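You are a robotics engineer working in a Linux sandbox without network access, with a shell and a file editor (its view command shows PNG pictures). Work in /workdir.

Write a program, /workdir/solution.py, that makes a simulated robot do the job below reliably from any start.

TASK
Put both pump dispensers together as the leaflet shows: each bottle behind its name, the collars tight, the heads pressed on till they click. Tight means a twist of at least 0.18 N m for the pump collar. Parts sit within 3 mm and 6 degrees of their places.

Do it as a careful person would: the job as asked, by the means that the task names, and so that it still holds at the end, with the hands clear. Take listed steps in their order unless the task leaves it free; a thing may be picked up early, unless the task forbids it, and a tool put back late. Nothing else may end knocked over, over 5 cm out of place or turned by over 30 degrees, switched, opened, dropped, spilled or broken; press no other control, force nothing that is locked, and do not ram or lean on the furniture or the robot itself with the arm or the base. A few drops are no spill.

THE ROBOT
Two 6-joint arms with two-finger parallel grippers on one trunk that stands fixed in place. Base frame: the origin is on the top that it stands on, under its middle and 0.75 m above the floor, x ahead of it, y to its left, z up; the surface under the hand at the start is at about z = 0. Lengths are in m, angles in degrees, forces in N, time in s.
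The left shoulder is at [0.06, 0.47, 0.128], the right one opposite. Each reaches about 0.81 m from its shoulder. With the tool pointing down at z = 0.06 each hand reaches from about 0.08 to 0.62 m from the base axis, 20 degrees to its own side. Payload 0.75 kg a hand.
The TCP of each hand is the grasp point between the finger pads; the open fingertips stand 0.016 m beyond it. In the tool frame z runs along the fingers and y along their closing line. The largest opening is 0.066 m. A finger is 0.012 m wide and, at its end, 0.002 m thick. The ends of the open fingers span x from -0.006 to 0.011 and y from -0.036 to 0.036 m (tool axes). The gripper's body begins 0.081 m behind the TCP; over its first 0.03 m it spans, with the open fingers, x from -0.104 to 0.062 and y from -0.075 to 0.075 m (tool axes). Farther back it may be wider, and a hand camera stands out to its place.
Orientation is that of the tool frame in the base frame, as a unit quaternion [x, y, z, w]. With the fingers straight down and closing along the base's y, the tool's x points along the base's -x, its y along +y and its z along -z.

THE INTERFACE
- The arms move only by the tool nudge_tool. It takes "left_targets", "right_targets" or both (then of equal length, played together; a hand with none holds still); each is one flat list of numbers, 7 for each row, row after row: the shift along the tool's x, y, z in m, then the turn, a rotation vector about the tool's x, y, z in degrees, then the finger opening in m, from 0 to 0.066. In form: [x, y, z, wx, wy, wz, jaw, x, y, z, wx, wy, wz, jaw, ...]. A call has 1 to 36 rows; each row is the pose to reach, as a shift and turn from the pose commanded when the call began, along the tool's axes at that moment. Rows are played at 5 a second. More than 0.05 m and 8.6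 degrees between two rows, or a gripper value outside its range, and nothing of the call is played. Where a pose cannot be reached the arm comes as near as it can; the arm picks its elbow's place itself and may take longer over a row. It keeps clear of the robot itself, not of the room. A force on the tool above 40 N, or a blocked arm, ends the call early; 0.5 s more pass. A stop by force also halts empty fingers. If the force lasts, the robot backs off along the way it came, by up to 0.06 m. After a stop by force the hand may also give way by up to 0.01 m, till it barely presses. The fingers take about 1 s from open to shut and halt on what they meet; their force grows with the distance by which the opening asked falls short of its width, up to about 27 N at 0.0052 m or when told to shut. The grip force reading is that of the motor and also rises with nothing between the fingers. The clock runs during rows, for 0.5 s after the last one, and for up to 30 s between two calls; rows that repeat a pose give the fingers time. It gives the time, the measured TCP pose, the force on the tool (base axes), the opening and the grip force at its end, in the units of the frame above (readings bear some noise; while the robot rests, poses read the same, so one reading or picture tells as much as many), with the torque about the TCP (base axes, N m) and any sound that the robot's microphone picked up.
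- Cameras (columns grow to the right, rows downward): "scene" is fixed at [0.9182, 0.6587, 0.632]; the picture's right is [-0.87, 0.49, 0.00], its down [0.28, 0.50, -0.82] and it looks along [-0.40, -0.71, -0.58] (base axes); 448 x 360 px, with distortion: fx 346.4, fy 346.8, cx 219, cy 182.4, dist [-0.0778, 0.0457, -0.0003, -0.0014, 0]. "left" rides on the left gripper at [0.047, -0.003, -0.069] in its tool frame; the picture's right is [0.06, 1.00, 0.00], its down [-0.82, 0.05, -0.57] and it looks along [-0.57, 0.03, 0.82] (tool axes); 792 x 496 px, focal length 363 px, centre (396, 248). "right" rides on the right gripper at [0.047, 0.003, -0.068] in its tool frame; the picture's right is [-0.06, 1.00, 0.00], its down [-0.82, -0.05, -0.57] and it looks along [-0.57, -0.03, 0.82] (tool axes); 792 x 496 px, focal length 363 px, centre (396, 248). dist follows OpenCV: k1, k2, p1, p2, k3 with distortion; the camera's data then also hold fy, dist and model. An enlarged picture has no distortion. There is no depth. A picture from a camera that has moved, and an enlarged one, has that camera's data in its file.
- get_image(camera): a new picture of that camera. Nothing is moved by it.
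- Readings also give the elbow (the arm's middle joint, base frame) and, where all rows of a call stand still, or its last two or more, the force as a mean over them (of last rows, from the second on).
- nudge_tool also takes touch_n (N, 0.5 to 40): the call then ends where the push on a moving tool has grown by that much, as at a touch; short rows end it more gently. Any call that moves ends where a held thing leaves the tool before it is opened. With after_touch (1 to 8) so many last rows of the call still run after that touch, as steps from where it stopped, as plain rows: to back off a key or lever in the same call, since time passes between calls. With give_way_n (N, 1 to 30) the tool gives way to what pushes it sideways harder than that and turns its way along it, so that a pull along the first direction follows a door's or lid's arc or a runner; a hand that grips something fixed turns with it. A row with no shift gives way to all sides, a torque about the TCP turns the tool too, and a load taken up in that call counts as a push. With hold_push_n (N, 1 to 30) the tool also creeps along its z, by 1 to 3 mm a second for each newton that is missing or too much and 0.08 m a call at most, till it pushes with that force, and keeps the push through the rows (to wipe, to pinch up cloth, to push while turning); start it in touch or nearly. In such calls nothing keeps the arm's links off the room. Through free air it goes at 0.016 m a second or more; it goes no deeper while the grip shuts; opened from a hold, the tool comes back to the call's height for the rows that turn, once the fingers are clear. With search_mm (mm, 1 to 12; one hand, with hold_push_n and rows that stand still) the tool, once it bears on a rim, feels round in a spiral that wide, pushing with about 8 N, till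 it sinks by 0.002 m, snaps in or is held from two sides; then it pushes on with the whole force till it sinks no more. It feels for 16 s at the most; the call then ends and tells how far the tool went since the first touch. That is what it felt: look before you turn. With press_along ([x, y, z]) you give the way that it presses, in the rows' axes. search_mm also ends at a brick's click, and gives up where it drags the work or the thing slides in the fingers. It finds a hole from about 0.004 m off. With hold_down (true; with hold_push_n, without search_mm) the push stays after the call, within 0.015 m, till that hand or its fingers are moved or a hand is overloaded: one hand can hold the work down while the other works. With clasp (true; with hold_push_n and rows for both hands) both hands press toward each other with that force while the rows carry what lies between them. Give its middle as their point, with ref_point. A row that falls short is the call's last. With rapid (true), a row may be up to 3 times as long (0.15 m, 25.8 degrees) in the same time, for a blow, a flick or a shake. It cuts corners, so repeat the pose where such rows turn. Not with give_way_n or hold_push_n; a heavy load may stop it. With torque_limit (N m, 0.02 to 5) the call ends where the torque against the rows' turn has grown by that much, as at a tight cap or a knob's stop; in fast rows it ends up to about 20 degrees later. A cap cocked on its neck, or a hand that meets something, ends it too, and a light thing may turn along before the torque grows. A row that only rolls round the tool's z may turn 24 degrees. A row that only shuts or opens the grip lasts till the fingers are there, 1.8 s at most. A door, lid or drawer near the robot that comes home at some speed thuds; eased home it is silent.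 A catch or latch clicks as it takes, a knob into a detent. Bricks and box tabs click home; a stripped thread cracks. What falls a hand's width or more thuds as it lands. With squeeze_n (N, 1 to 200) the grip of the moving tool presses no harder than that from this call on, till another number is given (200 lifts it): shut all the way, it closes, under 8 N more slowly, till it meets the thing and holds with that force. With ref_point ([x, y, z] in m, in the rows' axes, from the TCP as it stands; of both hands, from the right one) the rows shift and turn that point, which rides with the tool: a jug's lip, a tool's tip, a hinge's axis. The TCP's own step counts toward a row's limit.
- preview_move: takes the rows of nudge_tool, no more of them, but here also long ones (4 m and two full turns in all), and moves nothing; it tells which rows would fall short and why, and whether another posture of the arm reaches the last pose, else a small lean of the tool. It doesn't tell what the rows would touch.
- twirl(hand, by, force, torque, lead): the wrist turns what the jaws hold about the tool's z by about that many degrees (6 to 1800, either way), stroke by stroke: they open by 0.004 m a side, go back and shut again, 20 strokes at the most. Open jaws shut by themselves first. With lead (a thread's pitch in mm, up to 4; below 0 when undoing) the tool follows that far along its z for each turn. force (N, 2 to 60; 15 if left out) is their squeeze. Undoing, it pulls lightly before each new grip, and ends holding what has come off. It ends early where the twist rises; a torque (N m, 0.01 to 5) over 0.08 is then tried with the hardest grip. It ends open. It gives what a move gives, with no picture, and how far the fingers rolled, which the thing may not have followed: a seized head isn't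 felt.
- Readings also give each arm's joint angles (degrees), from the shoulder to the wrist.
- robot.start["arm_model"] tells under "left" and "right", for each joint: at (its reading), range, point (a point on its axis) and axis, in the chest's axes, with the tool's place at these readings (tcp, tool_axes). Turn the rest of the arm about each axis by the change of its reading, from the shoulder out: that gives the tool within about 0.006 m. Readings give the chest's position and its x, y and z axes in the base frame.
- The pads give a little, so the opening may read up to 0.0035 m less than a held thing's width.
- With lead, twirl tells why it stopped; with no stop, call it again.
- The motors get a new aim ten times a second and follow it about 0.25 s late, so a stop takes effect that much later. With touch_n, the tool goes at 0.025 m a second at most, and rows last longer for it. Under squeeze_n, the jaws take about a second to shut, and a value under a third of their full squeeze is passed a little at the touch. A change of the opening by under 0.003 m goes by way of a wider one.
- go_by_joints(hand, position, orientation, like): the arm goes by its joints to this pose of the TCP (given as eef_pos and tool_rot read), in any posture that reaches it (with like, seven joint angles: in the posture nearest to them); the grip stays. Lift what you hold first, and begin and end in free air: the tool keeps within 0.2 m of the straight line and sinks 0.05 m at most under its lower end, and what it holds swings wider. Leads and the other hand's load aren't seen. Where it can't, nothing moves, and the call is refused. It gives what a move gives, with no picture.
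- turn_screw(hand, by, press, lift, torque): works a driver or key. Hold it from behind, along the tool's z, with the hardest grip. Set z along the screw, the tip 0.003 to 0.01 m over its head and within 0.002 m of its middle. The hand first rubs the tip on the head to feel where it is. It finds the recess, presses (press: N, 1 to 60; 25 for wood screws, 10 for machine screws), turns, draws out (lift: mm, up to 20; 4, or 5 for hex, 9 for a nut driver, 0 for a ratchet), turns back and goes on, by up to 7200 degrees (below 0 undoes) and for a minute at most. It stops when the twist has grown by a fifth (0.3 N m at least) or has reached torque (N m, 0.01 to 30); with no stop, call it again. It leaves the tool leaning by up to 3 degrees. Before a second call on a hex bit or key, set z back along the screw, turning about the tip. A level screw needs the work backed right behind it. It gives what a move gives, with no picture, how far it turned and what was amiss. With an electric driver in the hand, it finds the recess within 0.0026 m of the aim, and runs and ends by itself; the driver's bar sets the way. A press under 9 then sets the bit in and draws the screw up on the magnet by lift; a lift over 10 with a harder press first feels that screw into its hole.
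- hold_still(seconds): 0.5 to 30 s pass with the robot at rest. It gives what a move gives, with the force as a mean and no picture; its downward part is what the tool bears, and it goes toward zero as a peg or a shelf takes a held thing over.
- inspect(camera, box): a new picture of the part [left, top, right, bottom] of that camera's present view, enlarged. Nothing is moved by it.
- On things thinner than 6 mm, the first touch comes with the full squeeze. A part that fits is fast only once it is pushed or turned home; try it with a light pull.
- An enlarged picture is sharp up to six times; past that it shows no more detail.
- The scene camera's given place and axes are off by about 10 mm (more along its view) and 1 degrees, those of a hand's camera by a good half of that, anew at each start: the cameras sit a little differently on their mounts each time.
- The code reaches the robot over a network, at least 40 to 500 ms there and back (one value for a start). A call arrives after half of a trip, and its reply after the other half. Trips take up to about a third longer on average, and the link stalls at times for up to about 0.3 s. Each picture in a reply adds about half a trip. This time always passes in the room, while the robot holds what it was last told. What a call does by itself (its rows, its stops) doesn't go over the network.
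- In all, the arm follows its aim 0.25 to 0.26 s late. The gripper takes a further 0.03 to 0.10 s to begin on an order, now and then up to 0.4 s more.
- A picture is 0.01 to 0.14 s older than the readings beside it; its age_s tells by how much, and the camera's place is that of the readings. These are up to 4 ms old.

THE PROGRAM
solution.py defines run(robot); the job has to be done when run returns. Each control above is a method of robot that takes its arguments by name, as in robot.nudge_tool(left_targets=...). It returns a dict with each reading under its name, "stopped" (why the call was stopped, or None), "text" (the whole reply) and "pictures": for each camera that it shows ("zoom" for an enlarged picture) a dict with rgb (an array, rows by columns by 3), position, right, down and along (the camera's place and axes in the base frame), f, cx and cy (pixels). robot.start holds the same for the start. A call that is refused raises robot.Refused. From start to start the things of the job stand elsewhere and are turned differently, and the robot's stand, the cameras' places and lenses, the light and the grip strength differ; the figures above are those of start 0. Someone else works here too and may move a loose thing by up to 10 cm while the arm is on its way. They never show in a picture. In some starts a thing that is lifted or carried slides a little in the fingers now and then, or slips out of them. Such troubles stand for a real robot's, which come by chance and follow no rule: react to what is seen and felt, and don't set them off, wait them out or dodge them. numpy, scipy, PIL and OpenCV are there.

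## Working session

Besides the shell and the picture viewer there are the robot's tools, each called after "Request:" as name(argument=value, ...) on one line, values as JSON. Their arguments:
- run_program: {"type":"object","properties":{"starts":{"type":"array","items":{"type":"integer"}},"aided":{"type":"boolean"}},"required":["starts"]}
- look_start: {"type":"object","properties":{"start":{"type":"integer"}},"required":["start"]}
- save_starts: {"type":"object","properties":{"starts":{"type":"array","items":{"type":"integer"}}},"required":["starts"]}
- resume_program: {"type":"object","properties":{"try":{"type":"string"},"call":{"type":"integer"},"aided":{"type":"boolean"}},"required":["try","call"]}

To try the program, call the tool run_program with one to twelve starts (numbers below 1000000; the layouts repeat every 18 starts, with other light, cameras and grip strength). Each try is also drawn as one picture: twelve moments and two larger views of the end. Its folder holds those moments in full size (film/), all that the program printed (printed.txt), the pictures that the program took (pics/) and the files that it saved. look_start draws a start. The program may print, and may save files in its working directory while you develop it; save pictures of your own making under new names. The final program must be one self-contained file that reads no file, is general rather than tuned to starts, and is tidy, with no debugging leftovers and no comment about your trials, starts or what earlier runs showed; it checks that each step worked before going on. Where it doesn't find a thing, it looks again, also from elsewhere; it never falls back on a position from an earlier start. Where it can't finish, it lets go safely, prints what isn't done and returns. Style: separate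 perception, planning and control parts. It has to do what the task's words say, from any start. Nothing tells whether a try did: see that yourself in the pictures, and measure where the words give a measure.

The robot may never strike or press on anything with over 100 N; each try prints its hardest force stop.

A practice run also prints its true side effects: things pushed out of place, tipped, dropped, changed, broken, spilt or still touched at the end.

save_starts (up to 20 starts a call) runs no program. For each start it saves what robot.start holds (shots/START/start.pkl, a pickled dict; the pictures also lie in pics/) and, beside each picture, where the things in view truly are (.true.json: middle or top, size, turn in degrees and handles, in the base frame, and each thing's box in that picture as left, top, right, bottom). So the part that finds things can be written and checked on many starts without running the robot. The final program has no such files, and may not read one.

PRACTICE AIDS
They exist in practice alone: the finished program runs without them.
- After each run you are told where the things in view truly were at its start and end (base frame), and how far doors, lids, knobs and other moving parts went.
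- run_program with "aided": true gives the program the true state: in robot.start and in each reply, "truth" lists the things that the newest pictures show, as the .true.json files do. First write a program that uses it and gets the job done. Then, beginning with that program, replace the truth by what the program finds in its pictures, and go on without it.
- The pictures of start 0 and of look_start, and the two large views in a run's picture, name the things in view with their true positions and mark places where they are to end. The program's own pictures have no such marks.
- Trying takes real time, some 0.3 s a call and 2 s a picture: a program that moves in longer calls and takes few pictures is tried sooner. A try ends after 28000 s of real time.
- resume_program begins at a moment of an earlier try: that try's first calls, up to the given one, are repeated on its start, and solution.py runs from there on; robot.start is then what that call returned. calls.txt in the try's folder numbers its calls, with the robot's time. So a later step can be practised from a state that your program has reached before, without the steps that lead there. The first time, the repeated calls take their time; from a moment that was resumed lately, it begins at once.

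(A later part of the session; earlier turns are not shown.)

```bash
cd /workdir/dev; cat src/a_geometry.py src/b_solids.py
```

```text
import itertools
from dataclasses import dataclass

import cv2
import numpy as np
from scipy.optimize import least_squares
from scipy.spatial import ConvexHull
from scipy.spatial.transform import Rotation


class Trouble(Exception):
    """A step did not work out."""


# --------------------------------------------------------------------------
# Geometry
# --------------------------------------------------------------------------

UP = np.array([0.0, 0.0, 1.0])


def unit(v):
    v = np.asarray(v, float)
    return v / np.maximum(np.linalg.norm(v, axis=-1, keepdims=True), 1e-12)


def wrap(angle, period=360.0):
    return (angle + period / 2) % period - period / 2


def turn(rotvec):
    return cv2.Rodrigues(np.radians(np.asarray(rotvec, float)))[0]


def rotvec_of(matrix):
    return Rotation.from_matrix(matrix).as_rotvec(degrees=True)


def about_y(angle):
    return turn([0, angle, 0])


def about_z(angle):
    return turn([0, 0, angle])


def bearing(v):
    return float(np.degrees(np.arctan2(v[1], v[0])))


def swing(a, b):
    """The shortest rotation that takes direction a to direction b."""
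    axis = np.cross(unit(a), unit(b))
    return turn(unit(axis) * np.degrees(np.arctan2(np.linalg.norm(axis), unit(a) @ unit(b))))


def grid(*spans):
    """All combinations of symmetric ranges, each given as (half width, step)."""
    axes = [np.arange(-round(half / step), round(half / step) + 1) * step for half, step in spans]
    return np.stack(np.meshgrid(*axes, indexing="ij"), -1).reshape(-1, len(spans)).astype(float)


class Pose:
    """A rigid transform; `@` applies it to another pose or to points."""

    def __init__(self, p=(0, 0, 0), R=None):
        self.p = np.array(p, float)
        self.R = np.eye(3) if R is None else np.array(R, float)

    def __matmul__(self, other):
        if isinstance(other, Pose):
            return Pose(self.R @ other.p + self.p, self.R @ other.R)
        return np.asarray(other, float) @ self.R.T + self.p

    def inverse(self):
        return Pose(-self.R.T @ self.p, self.R.T)

    def shifted(self, shift):
        return Pose(self.p + shift, self.R)

    def raised(self, height):
        return self.shifted(UP * height)

    def stepped(self, step):
        """Shifted by step[:3] and turned about its own origin by the rotation vector step[3:]."""
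        return Pose(self.p + step[:3], turn(step[3:]) @ self.R)

    def step_from(self, other):
        return np.concatenate([self.p - other.p, rotvec_of(self.R @ other.R.T)])

    def upright(self):
        return Pose(self.p, swing(self.R[:, 2], UP) @ self.R)

    @property
    def yaw(self):
        return bearing(self.upright().R[:, 0])

    @property
    def lean(self):
        return float(np.degrees(np.arccos(np.clip(self.R[2, 2], -1, 1))))


# --------------------------------------------------------------------------
# Solids: each tells its outline as seen from an eye, and what it hides
# --------------------------------------------------------------------------

SKIN = 0.12


def along(a, b, count):
    share = (np.arange(count)[:, None] + 0.5) / count
    return a + share * (b - a)


def samples_for(length, spacing):
    return int(round(round(length / 4) * 4 / spacing))


def outline_rows(points, tangents, normals):
    rows = np.empty((len(points), 9))
    rows[:, :3], rows[:, 3:6], rows[:, 6:] = points, tangents, normals
    return rows


class Lathe:
    """A body turned about z. The profile runs counter-clockwise through (radius, height) corners;
    those that show as an edge have their rounding as a third entry."""

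    def __init__(self, profile, at=(0, 0, 0)):
        self.profile, self.at = profile, np.array(at, float)
        self.corners = np.array([c[:2] for c in profile], float)
        self.following = np.roll(self.corners, -1, 0)
        self.faces = unit((self.following - self.corners)[:, ::-1] * [1, -1])

    def ring(self, i, eye, spacing):
        r, z, rounding = self.profile[i]
        before, after = self.faces[i - 1], self.faces[i]
        angle = np.arctan2(eye[1], eye[0]) + along(0, 2 * np.pi, max(12, samples_for(2 * np.pi * r, spacing)))
        out = np.hstack([np.cos(angle), np.sin(angle), 0 * angle])
        sight = np.stack([out @ eye - r, np.full(len(out), eye[2] - z)], 1)
        middle, grazing = unit(before + after), unit(sight[:, ::-1] * [1, -1])
        against_background = (sight @ before) * (sight @ after) < 0
        normal = np.where(against_background[:, None], grazing * np.sign(grazing @ middle)[:, None], middle)
        place = np.array([r, z]) + rounding * (normal - (before + after) / (1 + before @ after))
        return outline_rows(self.at + place[:, :1] * out + place[:, 1:] * UP, out[:, [1, 0, 2]] * [-1, 1, 0],
                            normal[:, :1] * out + normal[:, 1:] * UP)

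    def flanks(self, i, eye, spacing):
        (r, z), (r2, z2), (nr, nz) = self.corners[i], self.following[i], self.faces[i]
        cosine = (r - nz / nr * (eye[2] - z)) / max(np.hypot(eye[0], eye[1]), 1e-6)
        for side in (-1, 1) if abs(cosine) < 0.95 else ():
            angle = np.arctan2(eye[1], eye[0]) + side * np.arccos(cosine)
            out = np.array([np.cos(angle), np.sin(angle), 0])
            a, b = self.at + r * out + z * UP, self.at + r2 * out + z2 * UP
            yield outline_rows(along(a, b, max(2, samples_for(z2 - z, spacing))), unit(b - a), nr * out + nz * UP)

    def outline(self, eye, spacing):
        rows = []
        for i, corner in enumerate(self.profile):
            if len(corner) == 3:
                rows.append(self.ring(i, eye - self.at, spacing))
            if self.faces[i, 0] > 0.3 and self.following[i, 1] - corner[1] > 2.5:
                rows.extend(self.flanks(i, eye - self.at, spacing))
        return np.vstack(rows)

    def hides(self, points, eye):
        p, d = points - self.at, eye - points + 1e-9
        (r, z), (r2, z2) = self.corners.T, self.following.T
        pp, pd, dd = ((a[:, :2] * b[:, :2]).sum(1, keepdims=True) for a, b in ((p, p), (p, d), (d, d)))
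        flat = np.abs(z2 - z) < 1e-6
        t = (z - p[:, 2:]) / d[:, 2:]
        square = pp + 2 * t * pd + t * t * dd
        hit = flat & (t > 0) & (t < 1) & ((square - r * r) * (square - r2 * r2) < 0)
        slope = (r2 - r) / np.where(flat, 1, z2 - z)
        r0, dr = r + slope * (p[:, 2:] - z), slope * d[:, 2:]
        a, b = dd - dr ** 2 + 1e-12, pd - r0 * dr
        root = b * b - a * (pp - r0 ** 2)
        for sign in (-1, 1):
            t = (-b + sign * np.sqrt(np.abs(root))) / a
            height = p[:, 2:] + t * d[:, 2:]
            hit |= (root > 0) & (t > 0) & (t < 1) & ((height - z) * (height - z2) < 0)
        return hit.any(1)


class Block:
    """A box that only hides things; its edges, where they count, are given as Lines."""

    def __init__(self, low, high):
        self.low, self.high = np.minimum(low, high), np.maximum(low, high)

    def outline(self, eye, spacing):
        return np.zeros((0, 9))

    def hides(self, points, eye):
        d = eye - points + 1e-9
        a, b = (self.low - points) / d, (self.high - points) / d
        return np.maximum(np.minimum(a, b).max(1), 0) < np.minimum(np.maximum(a, b).min(1), 1)


class Lines:
    """Straight edges, each as (one end, other end, outward direction)."""

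    def __init__(self, lines):
        self.lines = np.array(lines, float)

    def outline(self, eye, spacing):
        return np.vstack([
            outline_rows(along(a, b, max(2, samples_for(np.linalg.norm(b - a), spacing))), unit(b - a), unit(out))
            for a, b, out in self.lines])

    def hides(self, points, eye):
        return np.zeros(len(points), bool)


class Rods(Lines):
    """Rounded edges of a given radius, each as (one end of its axis, other end, outward direction)."""

    def __init__(self, lines, radius):
        super().__init__(lines)
        self.radius = radius

    def outline(self, eye, spacing):
        rows = super().outline(eye, spacing)
        rims = tube_outline(rows[:, :3], rows[:, 3:6], self.radius, eye)
        return rims[(rims[:, 6:] * np.tile(rows[:, 6:], (2, 1))).sum(1) > 0.7]


def tube_outline(axis, tangents, radius, eye):
    sight = eye - axis
    sight -= tangents * (sight * tangents).sum(1, keepdims=True)
    sine = np.minimum(radius / np.linalg.norm(sight, axis=1, keepdims=True), 1)
    across = np.cross(tangents, unit(sight)) * np.sqrt(1 - sine ** 2)
    normals = [unit(sight) * sine + side * across for side in (-1, 1)]
    return np.vstack([outline_rows(axis + radius * n, tangents, n) for n in normals])


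class Sphere:
    def __init__(self, radius, at):
        self.radius, self.at = radius, np.array(at, float)

    def outline(self, eye, spacing):
        sight = eye - self.at
        sine = self.radius / np.linalg.norm(sight)
        angle = along(0, 2 * np.pi, max(12, samples_for(2 * np.pi * self.radius, spacing)))
        first = unit(np.cross(sight, [1e-3, 0, 1]))
        out = np.cos(angle) * first + np.sin(angle) * np.cross(unit(sight), first)
        normals = out * np.sqrt(1 - sine ** 2) + unit(sight) * sine
        return outline_rows(self.at + self.radius * normals, np.cross(unit(sight), out), normals)

    def hides(self, points, eye):
        d, to = unit(eye - points), self.at - points
        ahead = (d * to).sum(1)
        return (ahead > 0) & ((to * to).sum(1) - ahead ** 2 < self.radius ** 2)


class Coil:
    """A wire wound about z; `rise` lists (turns, height) along it."""

    def __init__(self, radius, wire, rise):
        self.radius, self.wire, self.rise = radius, wire, np.array(rise, float)

    def centre_line(self, turns):
        angle = 2 * np.pi * turns
        return np.stack([self.radius * np.cos(angle), self.radius * np.sin(angle), np.interp(turns, *self.rise.T)], 1)

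    def outline(self, eye, spacing):
        turns = along(self.rise[0, 0], self.rise[-1, 0], int(150 / spacing))[:, 0]
        axis = self.centre_line(turns)
        return tube_outline(axis, unit(self.centre_line(turns + 1e-4) - axis), self.wire, eye)

    def hides(self, points, eye):
        axis = self.centre_line(np.linspace(self.rise[0, 0], self.rise[-1, 0], 360))
        d = unit(eye - points)
        ahead = d @ axis.T - (d * points).sum(1)[:, None]
        square = (points ** 2).sum(1)[:, None] - 2 * points @ axis.T + (axis ** 2).sum(1)
        return ((ahead > 2) & (square - ahead ** 2 < self.wire ** 2)).any(1)


class Shape:
    """Solids in one frame, with the spacing of the points that stand for their edges."""

    def __init__(self, solids, spacing):
        self.solids, self.spacing = list(solids), spacing

    def hides(self, points, eye):
        return np.any([solid.hides(points, eye) for solid in self.solids], axis=0)

    def outline(self, eye, spacing):
        return np.vstack([solid.outline(eye, spacing) for solid in self.solids])

    def edges(self, eye):
        """Points and tangents of the edges that can be seen from the eye."""
        rows = self.outline(eye, self.spacing)
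        rows = rows[~self.hides(rows[:, :3] + SKIN * rows[:, 6:], eye)]
        return rows[:, :3], rows[:, 3:6]


class Placed:
    """A shape at a pose, as one solid of a larger shape."""

    def __init__(self, shape, pose):
        self.shape, self.pose, self.back = shape, pose, pose.inverse()

    def outline(self, eye, spacing):
        rows = self.shape.outline(self.back @ eye, spacing)
        return outline_rows(self.pose @ rows[:, :3], rows[:, 3:6] @ self.back.R, rows[:, 6:] @ self.back.R)

    def hides(self, points, eye):
        return self.shape.hides(self.back @ points, self.back @ eye)
```

```bash
cd /workdir/dev; cat src/c_things.py src/d_vision.py
```

```text
# --------------------------------------------------------------------------
# The things of the kit. Each has its origin in the middle of its foot.
# --------------------------------------------------------------------------

SIGNS = list(itertools.product((-1, 1), repeat=2))
TRAY_TOP = 8.0
POCKET_Y, POCKET_IN, POCKET_LIP, POCKET_OUT, POCKET_FLOOR, POCKET_TOP = 45.8, 25.5, 27.6, 32.7, 13.0, 38.0
BOTTLE_HALF = 24.7


def rectangle(x0, x1, y0, y1, z, out=1.0, up=1.0, trim=0.0):
    """The four level edges of a rectangle, as Lines and Rods take them."""
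    y0, y1 = sorted((y0, y1))
    return ([((x0 + trim, y, z), (x1 - trim, y, z), (0, way * out, up)) for y, way in ((y0, -1), (y1, 1))]
            + [((x, y0 + trim, z), (x, y1 - trim, z), (way * out, 0, up)) for x, way in ((x0, -1), (x1, 1))])


def column(radius, low, high, at=(0, 0, 0)):
    """Points on the side of an upright cylinder."""
    angles = np.linspace(0, 2 * np.pi, max(6, int(radius)), endpoint=False)
    return np.array([(radius * np.cos(a), radius * np.sin(a), z)
                     for a in angles for z in np.linspace(low, high, 2 + int((high - low) / 12))]) + at


@dataclass(eq=False)
class Kind:
    name: str
    shape: Shape
    bulk: np.ndarray    # points on its surface, to keep the hand clear of it
    home: tuple         # where its foot is on the tray: ahead of the bottle, inward, up
    width: float        # across the place where it is gripped
    grip: float         # height of that place
    seat: float         # height of its foot over the bottle's foot when it is in place
    period: float = 0   # the turn after which it fits again; 0 if it is round

    @property
    def height(self):
        return self.bulk[:, 2].max()


BOTTLE = Kind(
    "bottle",
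    Shape([Lathe([(14.35, 88), (16.5, 88), (16.5, 104, 0.7), (14.35, 104, 0.7)]),
           Rods([((17.9 * a, 17.9 * b, 4), (17.9 * a, 17.9 * b, 72), (a, b, 0)) for a, b in SIGNS], 6.8),
           Block((-23, -23, 0), (23, 23, 78))], 1.7),
    np.vstack([column(30, 0, 80), column(16.5, 88, 104)]), home=(0, 0, 0), width=33, grip=97, seat=0, period=90)
SEAL = Kind(
    "seal",
    Shape([Lathe([(10.85, 0), (11.5, 0), (12.65, 0.45, 0), (12.65, 5.65), (16.1, 5.65, 0.8), (16.1, 10, 0.8),
                  (11.8, 10, 0), (10.85, 8.9, 0)])], 1.5),
    column(16.1, 0, 10), home=(-10, 100, 0), width=32, grip=8.5, seat=98)
BARREL = Kind(
    "barrel",
    Shape([Lathe([(7.95, 60), (10.5, 60), (10.5, 97.9), (16.1, 97.9, 0.7), (16.1, 107, 0.7), (9.9, 107, 0),
                  (7.95, 104.9, 0)])], 1.5),
    np.vstack([column(4, 0, 50), column(10.5, 50, 90), column(16.1, 98, 107)]),
    home=(85, 0, 0), width=32, grip=104, seat=10)
BALL = Kind(
    "ball", Shape([Sphere(5.9, (0, 0, 5.9))], 0.8),
    column(5.9, 0, 11.8), home=(60, 100, 13), width=12, grip=5.2, seat=70)
SPRING = Kind(
    "spring", Shape([Coil(6.62, 0.78, [(0.25, 0.82), (0.547, 0.82), (5.95, 24.26), (6.25, 24.26)])], 1.2),
    column(7.4, 0, 25), home=(135, 100, 0), width=15, grip=19, seat=82)
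PISTON = Kind(
    "piston",
    Shape([Lathe([(0, 0), (7.66, 0, 0), (7.66, 10.36, 0), (5.35, 10.36), (5.35, 35.4, 0), (3.93, 35.4),
                  (3.93, 42.36, 0), (2.5, 44, 0), (0, 44)])], 1.0),
    np.vstack([column(7.7, 0, 10), column(5.4, 20, 44)]), home=(155, 0, 0), width=10.7, grip=30, seat=107)
COLLAR = Kind(
    "collar", Shape([Lathe([(5.5, 0), (20.4, 0, 0.6), (20.4, 28, 0.6), (5.5, 28, 0.6)])], 1.5),
    column(20.4, 0, 28), home=(216.8, 100, 0), width=41, grip=19, seat=92)
HEAD = Kind(
    "head",
    Shape([Lathe([(0, 0), (12.17, 0, 0.4), (12.17, 19.8, 0), (10.42, 22, 0), (0, 22)]),
           Rods([((12, 3.23 * a, 16 + 1.9 * b), (42.9, 3.23 * a, 16 + 1.9 * b), (0, a, b)) for a, b in SIGNS]
                + [((42.9, -3, 16 + 1.9 * b), (42.9, 3, 16 + 1.9 * b), (1, 0, b)) for b in (-1, 1)], 1),
           Block((0, -3.8, 13.5), (43.5, 3.8, 18.5))], 1.2),
    np.vstack([column(12.2, 0, 22)] + [column(4.2, 13, 19, (x, 0, 0)) for x in (20, 30, 40)]),
    home=(213, 0, 0), width=24.4, grip=13, seat=142, period=360)
KINDS = (BOTTLE, SEAL, BARREL, BALL, SPRING, PISTON, COLLAR, HEAD)
STANDS = {BARREL: (11.05, 15.2, 74), BALL: (2, 5.55, 13.9), PISTON: (8.55, 12.3, 8.2)}


def home_on_tray(kind, inward):
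    return Pose(np.multiply(kind.home, (1, inward, 1)))


def tray_shape(inward):
    """The bare tray, whose origin is on its top, under the bottle."""
    solids = [Rods(rectangle(-52.2, 262.3, -51.9 * inward, 152.1 * inward, -2.85), 2.85)]
    for kind, (bore, radius, height) in STANDS.items():
        solids.append(Lathe([(bore, 0), (radius, 0), (radius, height, 0.4), (bore, height, 0.4)],
                            home_on_tray(kind, inward).p * (1, 1, 0)))
    return Shape(solids, 3.0)


def tray_bulk(inward):
    return np.vstack([column(radius, 0, height, home_on_tray(kind, inward).p * (1, 1, 0))
                      for kind, (_, radius, height) in STANDS.items()])


def holder_shape():
    """The holder, with its pockets along y and its labels toward x."""
    inner, lip, out = POCKET_IN, POCKET_LIP, POCKET_OUT
    solids = [Rods(rectangle(-37.4, 37.4, -84.9, 84.9, 7.9), 5.1), Block((-41, -88.5, 0), (41, 88.5, 7))]
    for y in (-POCKET_Y, POCKET_Y):
        solids.append(Lines(rectangle(-out, out, y - out, y + out, POCKET_TOP)
                            + rectangle(-inner, inner, y - inner, y + inner, POCKET_TOP - 2, -1, 0.3, 1)
                            + rectangle(-lip, lip, y - lip, y + lip, POCKET_TOP, -0.3, 1, 3)
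                            + [((a * out, y + b * out, 13), (a * out, y + b * out, 36), (a, b, 0)) for a, b in SIGNS]))
        for way in (-1, 1):
            solids += [Block((way * (inner + 1), y - out, 0), (way * out, y + out, POCKET_TOP - 1)),
                       Block((-out, y + way * (inner + 1), 0), (out, y + way * out, POCKET_TOP - 1))]
    return Shape(solids, 4.0)


HOLDER = holder_shape()
HOLDER_BULK = np.vstack([grid((32, 8), (32, 8), (0, 1)) + (0, y, POCKET_TOP) for y in (-POCKET_Y, POCKET_Y)]
                        + [grid((40, 20), (90, 15), (0, 1)) + UP * POCKET_FLOOR])


def finger_edges(gap):
    """The sharp edges of both fingers, in the tool's frame."""
    y = gap / 2 - 0.1
    lines = np.array([((8.51, y + 2.91, 13.87), (15.71, y + 18.75, -22.13), (1, 1, 0)),
                      ((8.11, y, 15.87), (-1.73, y, 15.98), (0, -1, 1)),
                      ((-1.73, y, 15.98), (-23.87, y + 6.24, -44.02), (-1, -1, 0))])
    return Shape([Lines(np.vstack([lines, lines * (1, -1, 1)]))], 1.5)


def finger_corners(gap, way):
    corners = np.array([(8.2, 2, 16), (8.2, 0, 16), (-1.7, 0, 16), (-1.7, 2, 16), (19.2, 26.2, -39), (19.2, 6, -39),
                        (-32.8, 8.8, -69), (-32.8, 40, -69), (10, 47, -60)])
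    return (corners + (0, gap / 2, 0)) * (1, way, 1)


# --------------------------------------------------------------------------
# Perception: matching shapes to the edges in a picture
# --------------------------------------------------------------------------

DIRECTIONS = 12


def sample(image, places):
    places = np.asarray(places, np.float32)
    return cv2.remap(image, places[..., 0], places[..., 1], cv2.INTER_LINEAR, borderMode=cv2.BORDER_REPLICATE)


class View:
    """A picture with its camera. `masked` marks pixels to ignore, `covers` lists solids that may hide things."""

    def __init__(self, picture, eye):
        self.rgb = np.asarray(picture["rgb"], np.float32)
        self.f = float(picture["f"])
        self.centre = np.array([picture["cx"], picture["cy"]], float) - 0.5
        self.size = np.array(self.rgb.shape[1::-1])
        self.eye = eye
        self.masked = np.zeros(self.rgb.shape[:2], bool)
        self.covers = []
        self.smooth = cv2.GaussianBlur(self.rgb, (0, 0), 0.8)
        self.gx = cv2.Scharr(self.smooth, -1, 1, 0, scale=1 / 32)
        self.gy = cv2.Scharr(self.smooth, -1, 0, 1, scale=1 / 32)
        grain = np.percentile(np.sqrt((self.gx[::3, ::3] ** 2).mean(2)), 40)
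        self.faint = 1.6 * grain + 0.1 + 0.008 * cv2.blur(self.smooth.mean(2), (7, 7))
        self._distances = None

    def project(self, points):
        local = (points - self.eye.p) @ self.eye.R
        return self.centre + self.f * local[..., :2] / np.maximum(local[..., 2:], 1.0)

    def ray(self, pixel):
        flat = (np.asarray(pixel, float) - self.centre) / self.f
        return unit(np.concatenate([flat, np.ones_like(flat[..., :1])], -1)) @ self.eye.R.T

    def on_plane(self, pixel, height):
        ray = self.ray(pixel)
        return self.eye.p + ray * (height - self.eye.p[2]) / np.minimum(ray[..., 2:], -1e-3)

    def scale_at(self, point):
        """Pixels per millimetre."""
        return self.f / max((point - self.eye.p) @ self.eye.R[:, 2], 20.0)

    def shows(self, points):
        pixels = self.project(points)
        index = np.clip(np.rint(pixels), 0, self.size - 1).astype(int)
        shown = np.all((pixels > 2) & (pixels < self.size - 3), -1) & ~self.masked[index[..., 1], index[..., 0]]
        for cover in self.covers:
            shown &= ~cover.hides(points, self.eye.p)
        return shown

    def outline(self, shape, pose, clip=True):
        """The shape's visible edge points, with their pixels and their normals in the picture."""
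        points, tangents = shape.edges(pose.inverse() @ self.eye.p)
        points, tangents = pose @ points, tangents @ pose.R.T
        if clip:
            shown = self.shows(points)
            points, tangents = points[shown], tangents[shown]
        pixels = self.project(points)
        return points, pixels, unit(self.project(points + 0.01 * tangents) - pixels)[:, ::-1] * [1, -1]

    def edges_near(self, pixels, normals, reach):
        """For each pixel, the offset along its normal to the likeliest edge, and how clear that is (0 to 1)."""
        offsets = np.arange(-np.ceil(reach) - 0.5, np.ceil(reach) + 0.75, 0.5)
        tangents = normals[:, ::-1] * [-1, 1]
        places = pixels[:, None] + offsets[:, None] * normals[:, None]
        gx, gy = (np.mean([sample(g, places + side * tangents[:, None]) for side in (-1.5, 0, 1.5)], 0)
                  for g in (self.gx, self.gy))
        nx, ny = normals[:, None, :1], normals[:, None, 1:]
        across = np.sqrt(((gx * nx + gy * ny) ** 2).mean(2))
        askew = np.sqrt(((gy * nx - gx * ny) ** 2).mean(2))
        before, peak, after = across[:, :-2], across[:, 1:-1], across[:, 2:]
        ratio = peak / sample(self.faint, places)[:, 1:-1]
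        valid = (peak >= before) & (peak > after) & (askew[:, 1:-1] < 0.45 * peak) & (ratio > 1)
        exact = offsets[1:-1] + 0.25 * (before - after) / np.minimum(before - 2 * peak + after, -1e-6)
        merit = np.where(valid, np.log1p(ratio) * np.exp(-np.minimum((exact / reach) ** 2, 9)), 0)
        best = np.arange(len(pixels)), merit.argmax(1)
        clear = np.where(valid[best], 1 - np.exp(-(ratio[best] - 0.7) / 1.2), 0)
        return np.where(valid[best], exact[best], 0), clear

    def distances(self):
        """For each edge direction, a map of the distance to the nearest such edge; -1 where nothing is seen."""
        if self._distances is None:
            xx, yy, xy = (cv2.GaussianBlur((a * b).mean(2), (0, 0), 0.7)
                          for a, b in ((self.gx, self.gx), (self.gy, self.gy), (self.gx, self.gy)))
            angle = 0.5 * np.arctan2(2 * xy, xx - yy)
            strength = 100 * np.minimum(np.sqrt(np.hypot(xx - yy, 2 * xy)) / self.faint, 150)
            dx, dy = (np.int16(strength * part(angle)) for part in (np.cos, np.sin))
            thin = (cv2.Canny(dx, dy, 110, 190, L2gradient=True) > 0) & ~self.masked
            maps = []
            for k in range(DIRECTIONS):
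                alike = thin & (np.abs(wrap(angle - k * np.pi / DIRECTIONS, np.pi)) < 1.05 * np.pi / DIRECTIONS)
                distance = cv2.distanceTransform(np.uint8(~alike), cv2.DIST_L2, 3)
                maps.append(np.pad(np.where(self.masked, -1, np.minimum(distance, 99)), 1, constant_values=-1))
            self._distances = np.array(maps, np.float32)
        return self._distances


def scan(view, shape, pose, shifts, slack, most=130):
    """How well the shape matches at each of many shifts, with edges counted up to `slack` mm away."""
    points, _, normals = view.outline(shape, pose, clip=False)
    chosen = np.linspace(0, len(points) - 1, min(most, len(points))).astype(int)
    kinds = np.rint(np.arctan2(normals[chosen, 1], normals[chosen, 0]) * DIRECTIONS / np.pi).astype(int) % DIRECTIONS
    local = np.float32((points[chosen] - view.eye.p) @ view.eye.R)
    maps, scores = view.distances(), []
    for batch in np.array_split(np.float32(shifts @ view.eye.R), 1 + len(shifts) // 3000):
        scale = np.float32(view.f) / np.maximum(local[:, 2] + batch[:, 2:], 1)
        u, v = (np.clip((local[:, k] + batch[:, k:k + 1]) * scale + np.float32(view.centre[k] + 1.5),
                        0, view.size[k] + 1).astype(np.int32) for k in (0, 1))
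        distance = maps[kinds, v, u]
        match = np.maximum(1 - (distance / (slack * scale + 1)) ** 2, 0)
        scores.append(np.where(distance < 0, 0.25, match).mean(1))
    return np.concatenate(scores)


def best_apart(shifts, scores, count, apart):
    """Indices of the best scores whose shifts lie some way from each other."""
    scores, chosen = scores.copy(), []
    while len(chosen) < count and np.isfinite(scores.max()):
        chosen.append(int(scores.argmax()))
        scores[np.linalg.norm(shifts - shifts[chosen[-1]], axis=1) < apart] = -np.inf
    return chosen


@dataclass
class Match:
    pose: Pose
    score: float        # share of the visible outline that lies on edges
    count: int          # outline points in view
    info: np.ndarray    # what the pictures tell about the pose, as an inverse covariance


def edge_equations(view, shape, pose, reach):
    """Linear equations that tie a step of the pose to the edges found near the shape's outline."""
    points, pixels, normals = view.outline(shape, pose)
    if not len(points):
        return np.zeros((0, 6)), np.zeros(0), np.zeros(0)
    offsets, clear = view.edges_near(pixels, normals, reach)
    local = (points - view.eye.p) @ view.eye.R
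    depth = np.maximum(local[:, 2:], 1.0)
    pull = np.hstack([normals, -(normals * local[:, :2]).sum(1, keepdims=True) / depth]) * view.f / depth
    pull = pull @ view.eye.R.T
    return np.hstack([pull, np.radians(np.cross(points - pose.p, pull))]), offsets, clear


def stiffness(sigmas, frame=np.eye(3)):
    """Inverse covariance of a pose with these six deviations along and about the axes of a frame."""
    axes = np.kron(np.eye(2), frame)
    return axes @ np.diag(1 / np.square(np.asarray(sigmas, float))) @ axes.T


def refine(sights, pose, prior, anchor=None, reaches=(5, 3.5, 2.5, 2, 1.5)):
    """Draws shapes onto edges, given (view, shape) pairs; `prior` is the stiffness that ties the pose to `anchor`."""
    anchor = anchor or pose
    for reach in reaches:
        slopes, offsets, clear = (np.concatenate(parts) for parts in
                                  zip(*(edge_equations(view, shape, pose, reach) for view, shape in sights)))
        away, step = pose.step_from(anchor), np.zeros(6)
        for width in (0.6 * reach, 0.4 * reach, 0.3 * reach):
            weights = clear / (1 + ((offsets - slopes @ step) / width) ** 2) ** 2
            info = slopes.T @ (slopes * weights[:, None]) / 0.7 ** 2
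            step = np.linalg.solve(info + prior, slopes.T @ (weights * offsets) / 0.7 ** 2 - prior @ away)
        pose = pose.stepped(step)
    agreement = clear * np.exp(-0.5 * ((offsets - slopes @ step) / 0.8) ** 2)
    return Match(pose, float(agreement.sum() / max(len(clear), 12)), len(clear), info)
```

```bash
cd /workdir/dev; cat src/e_kinematics.py src/f_perception.py src/g_planning.py
```

```text
# --------------------------------------------------------------------------
# Kinematics
# --------------------------------------------------------------------------

SIDES = {"right": -1, "left": 1}
ELBOW = np.array([59.55, 0.0, 300.0])
FOREARM, HAND = 300.0, 199.8
JOINT_LOW = np.array([-170, -95, 24, -150, -100, -168])
JOINT_HIGH = np.array([170, 68, 170, 150, 122, 168])
JAW_OPEN = 66.0


def tool_axes(heading, tilt):
    """Fingers down, then tipped by `tilt` toward `heading`, closing level and across it."""
    return about_z(heading) @ about_y(180 - tilt)


class Kinematics:
    """One arm's geometry. `errors` holds the offsets of its six joints, a step of its tool and a rise of its base."""

    def __init__(self, side, errors=np.zeros(13)):
        self.side, self.errors = side, errors
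        self.shoulder = np.array([60.0, 470.0 * SIDES[side], 128.0 + errors[12]])
        self.flange = Pose().stepped(errors[6:12])

    def chain(self, joints):
        """The tool's pose, and a point on each joint's axis with that axis."""
        q = joints + self.errors[:6]
        upper = about_z(q[0]) @ about_y(q[1])
        fore = upper @ about_y(q[2]) @ about_z(q[3])
        hand = fore @ about_y(q[4]) @ about_z(q[5])
        elbow = self.shoulder + upper @ ELBOW
        wrist = elbow + FOREARM * fore[:, 2]
        return (Pose(wrist + HAND * hand[:, 2], hand) @ self.flange,
                np.array([self.shoulder, self.shoulder, elbow, wrist, wrist, wrist]),
                np.array([UP, upper[:, 1], upper[:, 1], fore[:, 2], fore[:, 1], hand[:, 2]]))

    def pose(self, joints):
        return self.chain(joints)[0]

    def jacobian(self, joints, point=(0, 0, 0)):
        """How a point of the tool shifts, and the tool turns, for a degree of each joint."""
        tool, points, axes = self.chain(joints)
        return np.vstack([np.radians(np.cross(axes, tool @ point - points)).T, axes.T])

    def joints(self, pose):
        pose = pose @ self.flange.inverse()
        wrist = pose.p - HAND * pose.R[:, 2] - self.shoulder
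        span, upper, bend = np.linalg.norm(wrist), np.linalg.norm(ELBOW), np.arctan2(ELBOW[0], ELBOW[2])
        lift = np.arccos(np.clip((span ** 2 + upper ** 2 - FOREARM ** 2) / (2 * upper * span), -1, 1))
        fold = np.arccos(np.clip((span ** 2 - upper ** 2 - FOREARM ** 2) / (2 * upper * FOREARM), -1, 1))
        arm = np.degrees([np.arctan2(wrist[1], wrist[0]), np.arccos(wrist[2] / span) - lift - bend, fold + bend])
        rest = (about_z(arm[0]) @ about_y(arm[1] + arm[2])).T @ pose.R
        hand = np.arctan2([rest[1, 2], np.hypot(*rest[:2, 2]), rest[2, 1]], [rest[0, 2], rest[2, 2], -rest[2, 0]])
        return np.concatenate([arm, np.degrees(hand)]) - self.errors[:6]

    def margin(self, pose):
        """Degrees left before a joint's limit or a straight wrist; below zero if out of reach."""
        q = self.joints(pose)
        return min((q - JOINT_LOW).min(), (JOINT_HIGH - q).min(), q[4] - 10)

    def heading_to(self, point):
        return bearing(np.asarray(point) - self.shoulder)


# --------------------------------------------------------------------------
# Perception: the hand cameras, and finding things with them
# --------------------------------------------------------------------------

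ARM_ERRORS = np.array([0.3, 0.6, 0.8, 2, 2, 2.5, 0.7, 0.7, 0.7, 0.4, 0.4, 0.4, 3])


def eye_of(picture):
    axes = np.array([picture["right"], picture["down"], picture["along"]], float).T
    return Pose(1000 * np.asarray(picture["position"]), Rotation.from_matrix(axes).as_matrix())


def locate(view, shape, guess, span, sigmas, turns=(0,), step=None, keep=3):
    """The best match within `span` mm of a guess, at any of some turns about the vertical."""
    step = step or max(1.0, span / 14)
    shifts = grid((span, step), (span, step), (min(sigmas[2], 3 * step), 3 * step))
    poses = [Pose(guess.p, about_z(angle) @ guess.R) for angle in turns]
    scores = np.array([scan(view, shape, pose, shifts, 1.1 * step) for pose in poses])
    first = np.clip(1.2 * step * view.scale_at(guess.p), 3, 9)
    return max((refine([(view, shape)], start, stiffness(sigmas), reaches=np.geomspace(first, 1.5, 6))
                for start in (poses[scores[:, i].argmax()].shifted(shifts[i])
                              for i in best_apart(shifts, scores.max(0), keep, 2.1 * step))),
               key=lambda match: match.score)


class HandCamera:
    """A hand's camera. It learns where it sits on the hand, and how far the arm's readings are off."""

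    def __init__(self, robot, arm):
        self.robot, self.arm = robot, arm
        self.mount = self.told_mount = arm.pose.inverse() @ eye_of(robot.start["pictures"][arm.side])
        self.sightings = []

    def picture(self):
        picture = self.robot.get_image(camera=self.arm.side)["pictures"][self.arm.side]
        self.arm.joints = self.arm.nominal.joints(eye_of(picture) @ self.told_mount.inverse())
        return picture

    def view(self):
        view = View(self.picture(), self.arm.pose @ self.mount)
        mask = np.zeros(view.masked.shape, np.uint8)
        for way in (-1, 1):
            pixels = view.project(self.arm.pose @ np.delete(finger_corners(self.arm.gap, way), 5, 0))
            cv2.fillConvexPoly(mask, cv2.convexHull(np.int32(pixels)), 1)
        view.masked = cv2.dilate(mask, np.ones((7, 7))) > 0
        return view

    def find_mount(self, shots):
        """Fits the camera's place to the fingers' edges, given (picture, gap) pairs; tells how well they match."""
        sights = [(View(picture, self.told_mount), finger_edges(gap)) for picture, gap in shots]
        shifts = grid((11, 1), (11, 1), (24, 2)) @ self.told_mount.R.T
        scores = sum(scan(view, shape, Pose(), shifts, 1.0, most=70) for view, shape in sights)
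        prior = stiffness([4, 4, 9, 0.5, 0.5, 0.5], self.told_mount.R)
        match = max((refine(sights, Pose(shifts[i]), prior, Pose(), reaches=(9, 6, 4, 3, 2, 2))
                     for i in best_apart(shifts, scores, 4, 2.5)), key=lambda match: match.score)
        self.mount = match.pose.inverse() @ self.told_mount
        return match.score

    def add_sighting(self, name, height, match):
        """Fits the arm's errors so that things seen from several places lie still and level; tells this one's pose."""
        spread = np.linalg.inv(match.info / 4 + 1e-4 * np.eye(6)) + np.diag(np.repeat([0.3, 0.07], 3) ** 2)
        self.sightings.append((name, height, self.arm.joints, self.arm.pose.inverse() @ match.pose,
                               np.linalg.cholesky(np.linalg.inv(spread)).T))
        level = {}
        for key, z, joints, seen, _ in self.sightings:
            pose = self.arm.model.pose(joints) @ seen
            level[key] = Pose((*pose.p[:2], z), about_z(pose.yaw))

        def unpack(x):
            steps = x[len(ARM_ERRORS):].reshape(-1, 3)
            return (Kinematics(self.arm.side, x[:len(ARM_ERRORS)]),
                    {key: pose.stepped((dx, dy, 0, 0, 0, angle)) for (key, pose), (dx, dy, angle) in zip(level.items(), steps)})

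        def misfit(x):
            model, poses = unpack(x)
            return np.concatenate([x[:len(ARM_ERRORS)] / ARM_ERRORS] + [
                trust @ (model.pose(joints) @ seen).step_from(poses[key]) for key, _, joints, seen, trust in self.sightings])

        first = np.concatenate([self.arm.model.errors, np.zeros(3 * len(level))])
        fit = least_squares(lambda change: misfit(first + change), 0 * first, loss="soft_l1", f_scale=2, ftol=1e-3)
        self.arm.model, poses = unpack(first + fit.x)
        return poses


# --------------------------------------------------------------------------
# Planning: grips that can be reached and leave room for the hand
# --------------------------------------------------------------------------

PINCH = np.array([3.0, 0.0, 13.0])
WORK_PLACE = Pose((412, -5, 0))


def box_corners(low, high):
    return np.array(list(itertools.product(*zip(low, high))), float)


HAND_BODY = [box_corners((-104, -35, -130), (30, 35, -81)), box_corners((-35, -70, -111), (25, 70, -69)),
             box_corners((25, -22, -111), (64, 22, -62))]
BODY_FACES = [ConvexHull(corners).equations for corners in HAND_BODY]
FINGER_FACES = ConvexHull(finger_corners(0, 1)).equations


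def pinching(point, axes):
    """The tool's pose with the middle of its fingertips at a point."""
    return Pose(point - axes @ PINCH, axes)


def room_for_hand(tool, gap, bulk):
    """About how far the hand stays from these points, and its body from the table and the leaflet behind the work."""
    local = tool.inverse() @ bulk
    beside = np.column_stack([local[:, 0], np.abs(local[:, 1]) - gap / 2, local[:, 2]])
    gaps = [(points @ faces[:, :3].T + faces[:, 3]).max(1).min()
            for points, faces in [(beside, FINGER_FACES)] + [(local, faces) for faces in BODY_FACES]]
    x, y, z = (tool @ np.vstack(HAND_BODY + [finger_corners(gap, way)[4:] for way in (-1, 1)])).T
    return min(*gaps, z.min() - TRAY_TOP, np.maximum(x - 340 + 0.36 * z, np.abs(y) - 260).min())


def shortfall(value, wanted):
    return max(0.0, wanted - value)


def plan_fit(model, kind, held, seat):
    """The best turn for a part that is held so: its pose on the seat, and what speaks against it."""
    options = []
    for angle in np.arange(0, 360, kind.period or 10):
        goal = seat @ Pose(R=about_z(angle))
        tool = goal @ held.inverse()
        options.append((abs(wrap(bearing(tool.R[:, 1]) - 90 - model.heading_to(seat.p))), goal))
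    askew, goal = min(options, key=lambda option: option[0])
    above = goal.raised(max(45, 135 - kind.seat) if kind is not BOTTLE else 60) @ held.inverse()
    return goal, askew / 8 + 2 * shortfall(model.margin(above), 15)


def plan_grip(model, kind, pose, seat, bulk, gap):
    """The tool's pose for taking a standing part, in the part's frame."""
    point, options = pose @ (UP * kind.grip), []
    for tilt, swerve in itertools.product((16, 22, 28, 34, 40), range(-90, 91, 15)):
        tool = pinching(point, tool_axes(model.heading_to(point) + swerve, tilt))
        margin = min(model.margin(tool), model.margin(tool.raised(60)))
        if margin > 0:
            held = tool.inverse() @ pose
            cost = (abs(tilt - 22) / 2 + abs(swerve) / 7 + 0.5 * shortfall(model.joints(tool)[2], 60)
                    + 4 * shortfall(room_for_hand(tool, gap, bulk), 12) + plan_fit(model, kind, held, seat)[1])
            options.append((cost, held))
    if not options:
        raise Trouble(f"the {kind.name} is out of reach")
    return min(options, key=lambda option: option[0])[1]


def holder_handles(filled):
    """Grips by which the holder can be slid, in its frame: on its walls, or else on the bottles in it."""
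    wall = (POCKET_IN + POCKET_OUT) / 2
    for y, heading in itertools.product((-POCKET_Y, POCKET_Y), (-90, 0, 90, 180)):
        if filled:
            for tilt in (50, 60):
                yield pinching(np.array([0, y, POCKET_TOP + 20]), tool_axes(heading, tilt))
        else:
            for way, tilt in itertools.product((-1, 1), (5, 20, 32, 42)):
                yield pinching(about_z(heading) @ (0, way * wall, 0) + (0, y, POCKET_TOP - 10), tool_axes(heading, tilt))


def plan_slide(models, holder, goal, filled, bulk):
    """The side, the grip and the share of the way by which the holder is best brought toward a goal."""
    step, options = goal.step_from(holder), []
    for (side, model), handle in itertools.product(models.items(), holder_handles(filled)):
        def possible(share):
            tool = holder.stepped(step * share) @ handle
            return (min(model.margin(tool), model.margin(tool.raised(40))) > 5 and abs(model.joints(tool)[3]) < 80
                    and abs(model.joints(tool)[5]) < 110 and room_for_hand(tool, JAW_OPEN if filled else 20, bulk) > 6)

        shares = list(itertools.takewhile(possible, np.linspace(0, 1, 9)))
        if len(shares) > 1:
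            tool = holder @ handle
            lever = abs(np.cross(unit(step[:3]), tool @ PINCH - holder.p)[2])
            options.append((lever - 200 * shares[-1] + 2 * shortfall(model.margin(tool), 25)
                            + 0.2 * abs(model.joints(tool)[5]), side, handle, shares[-1]))
    if not options:
        raise Trouble("the holder cannot be gripped where it stands")
    return min(options, key=lambda option: option[0])[1:]
```

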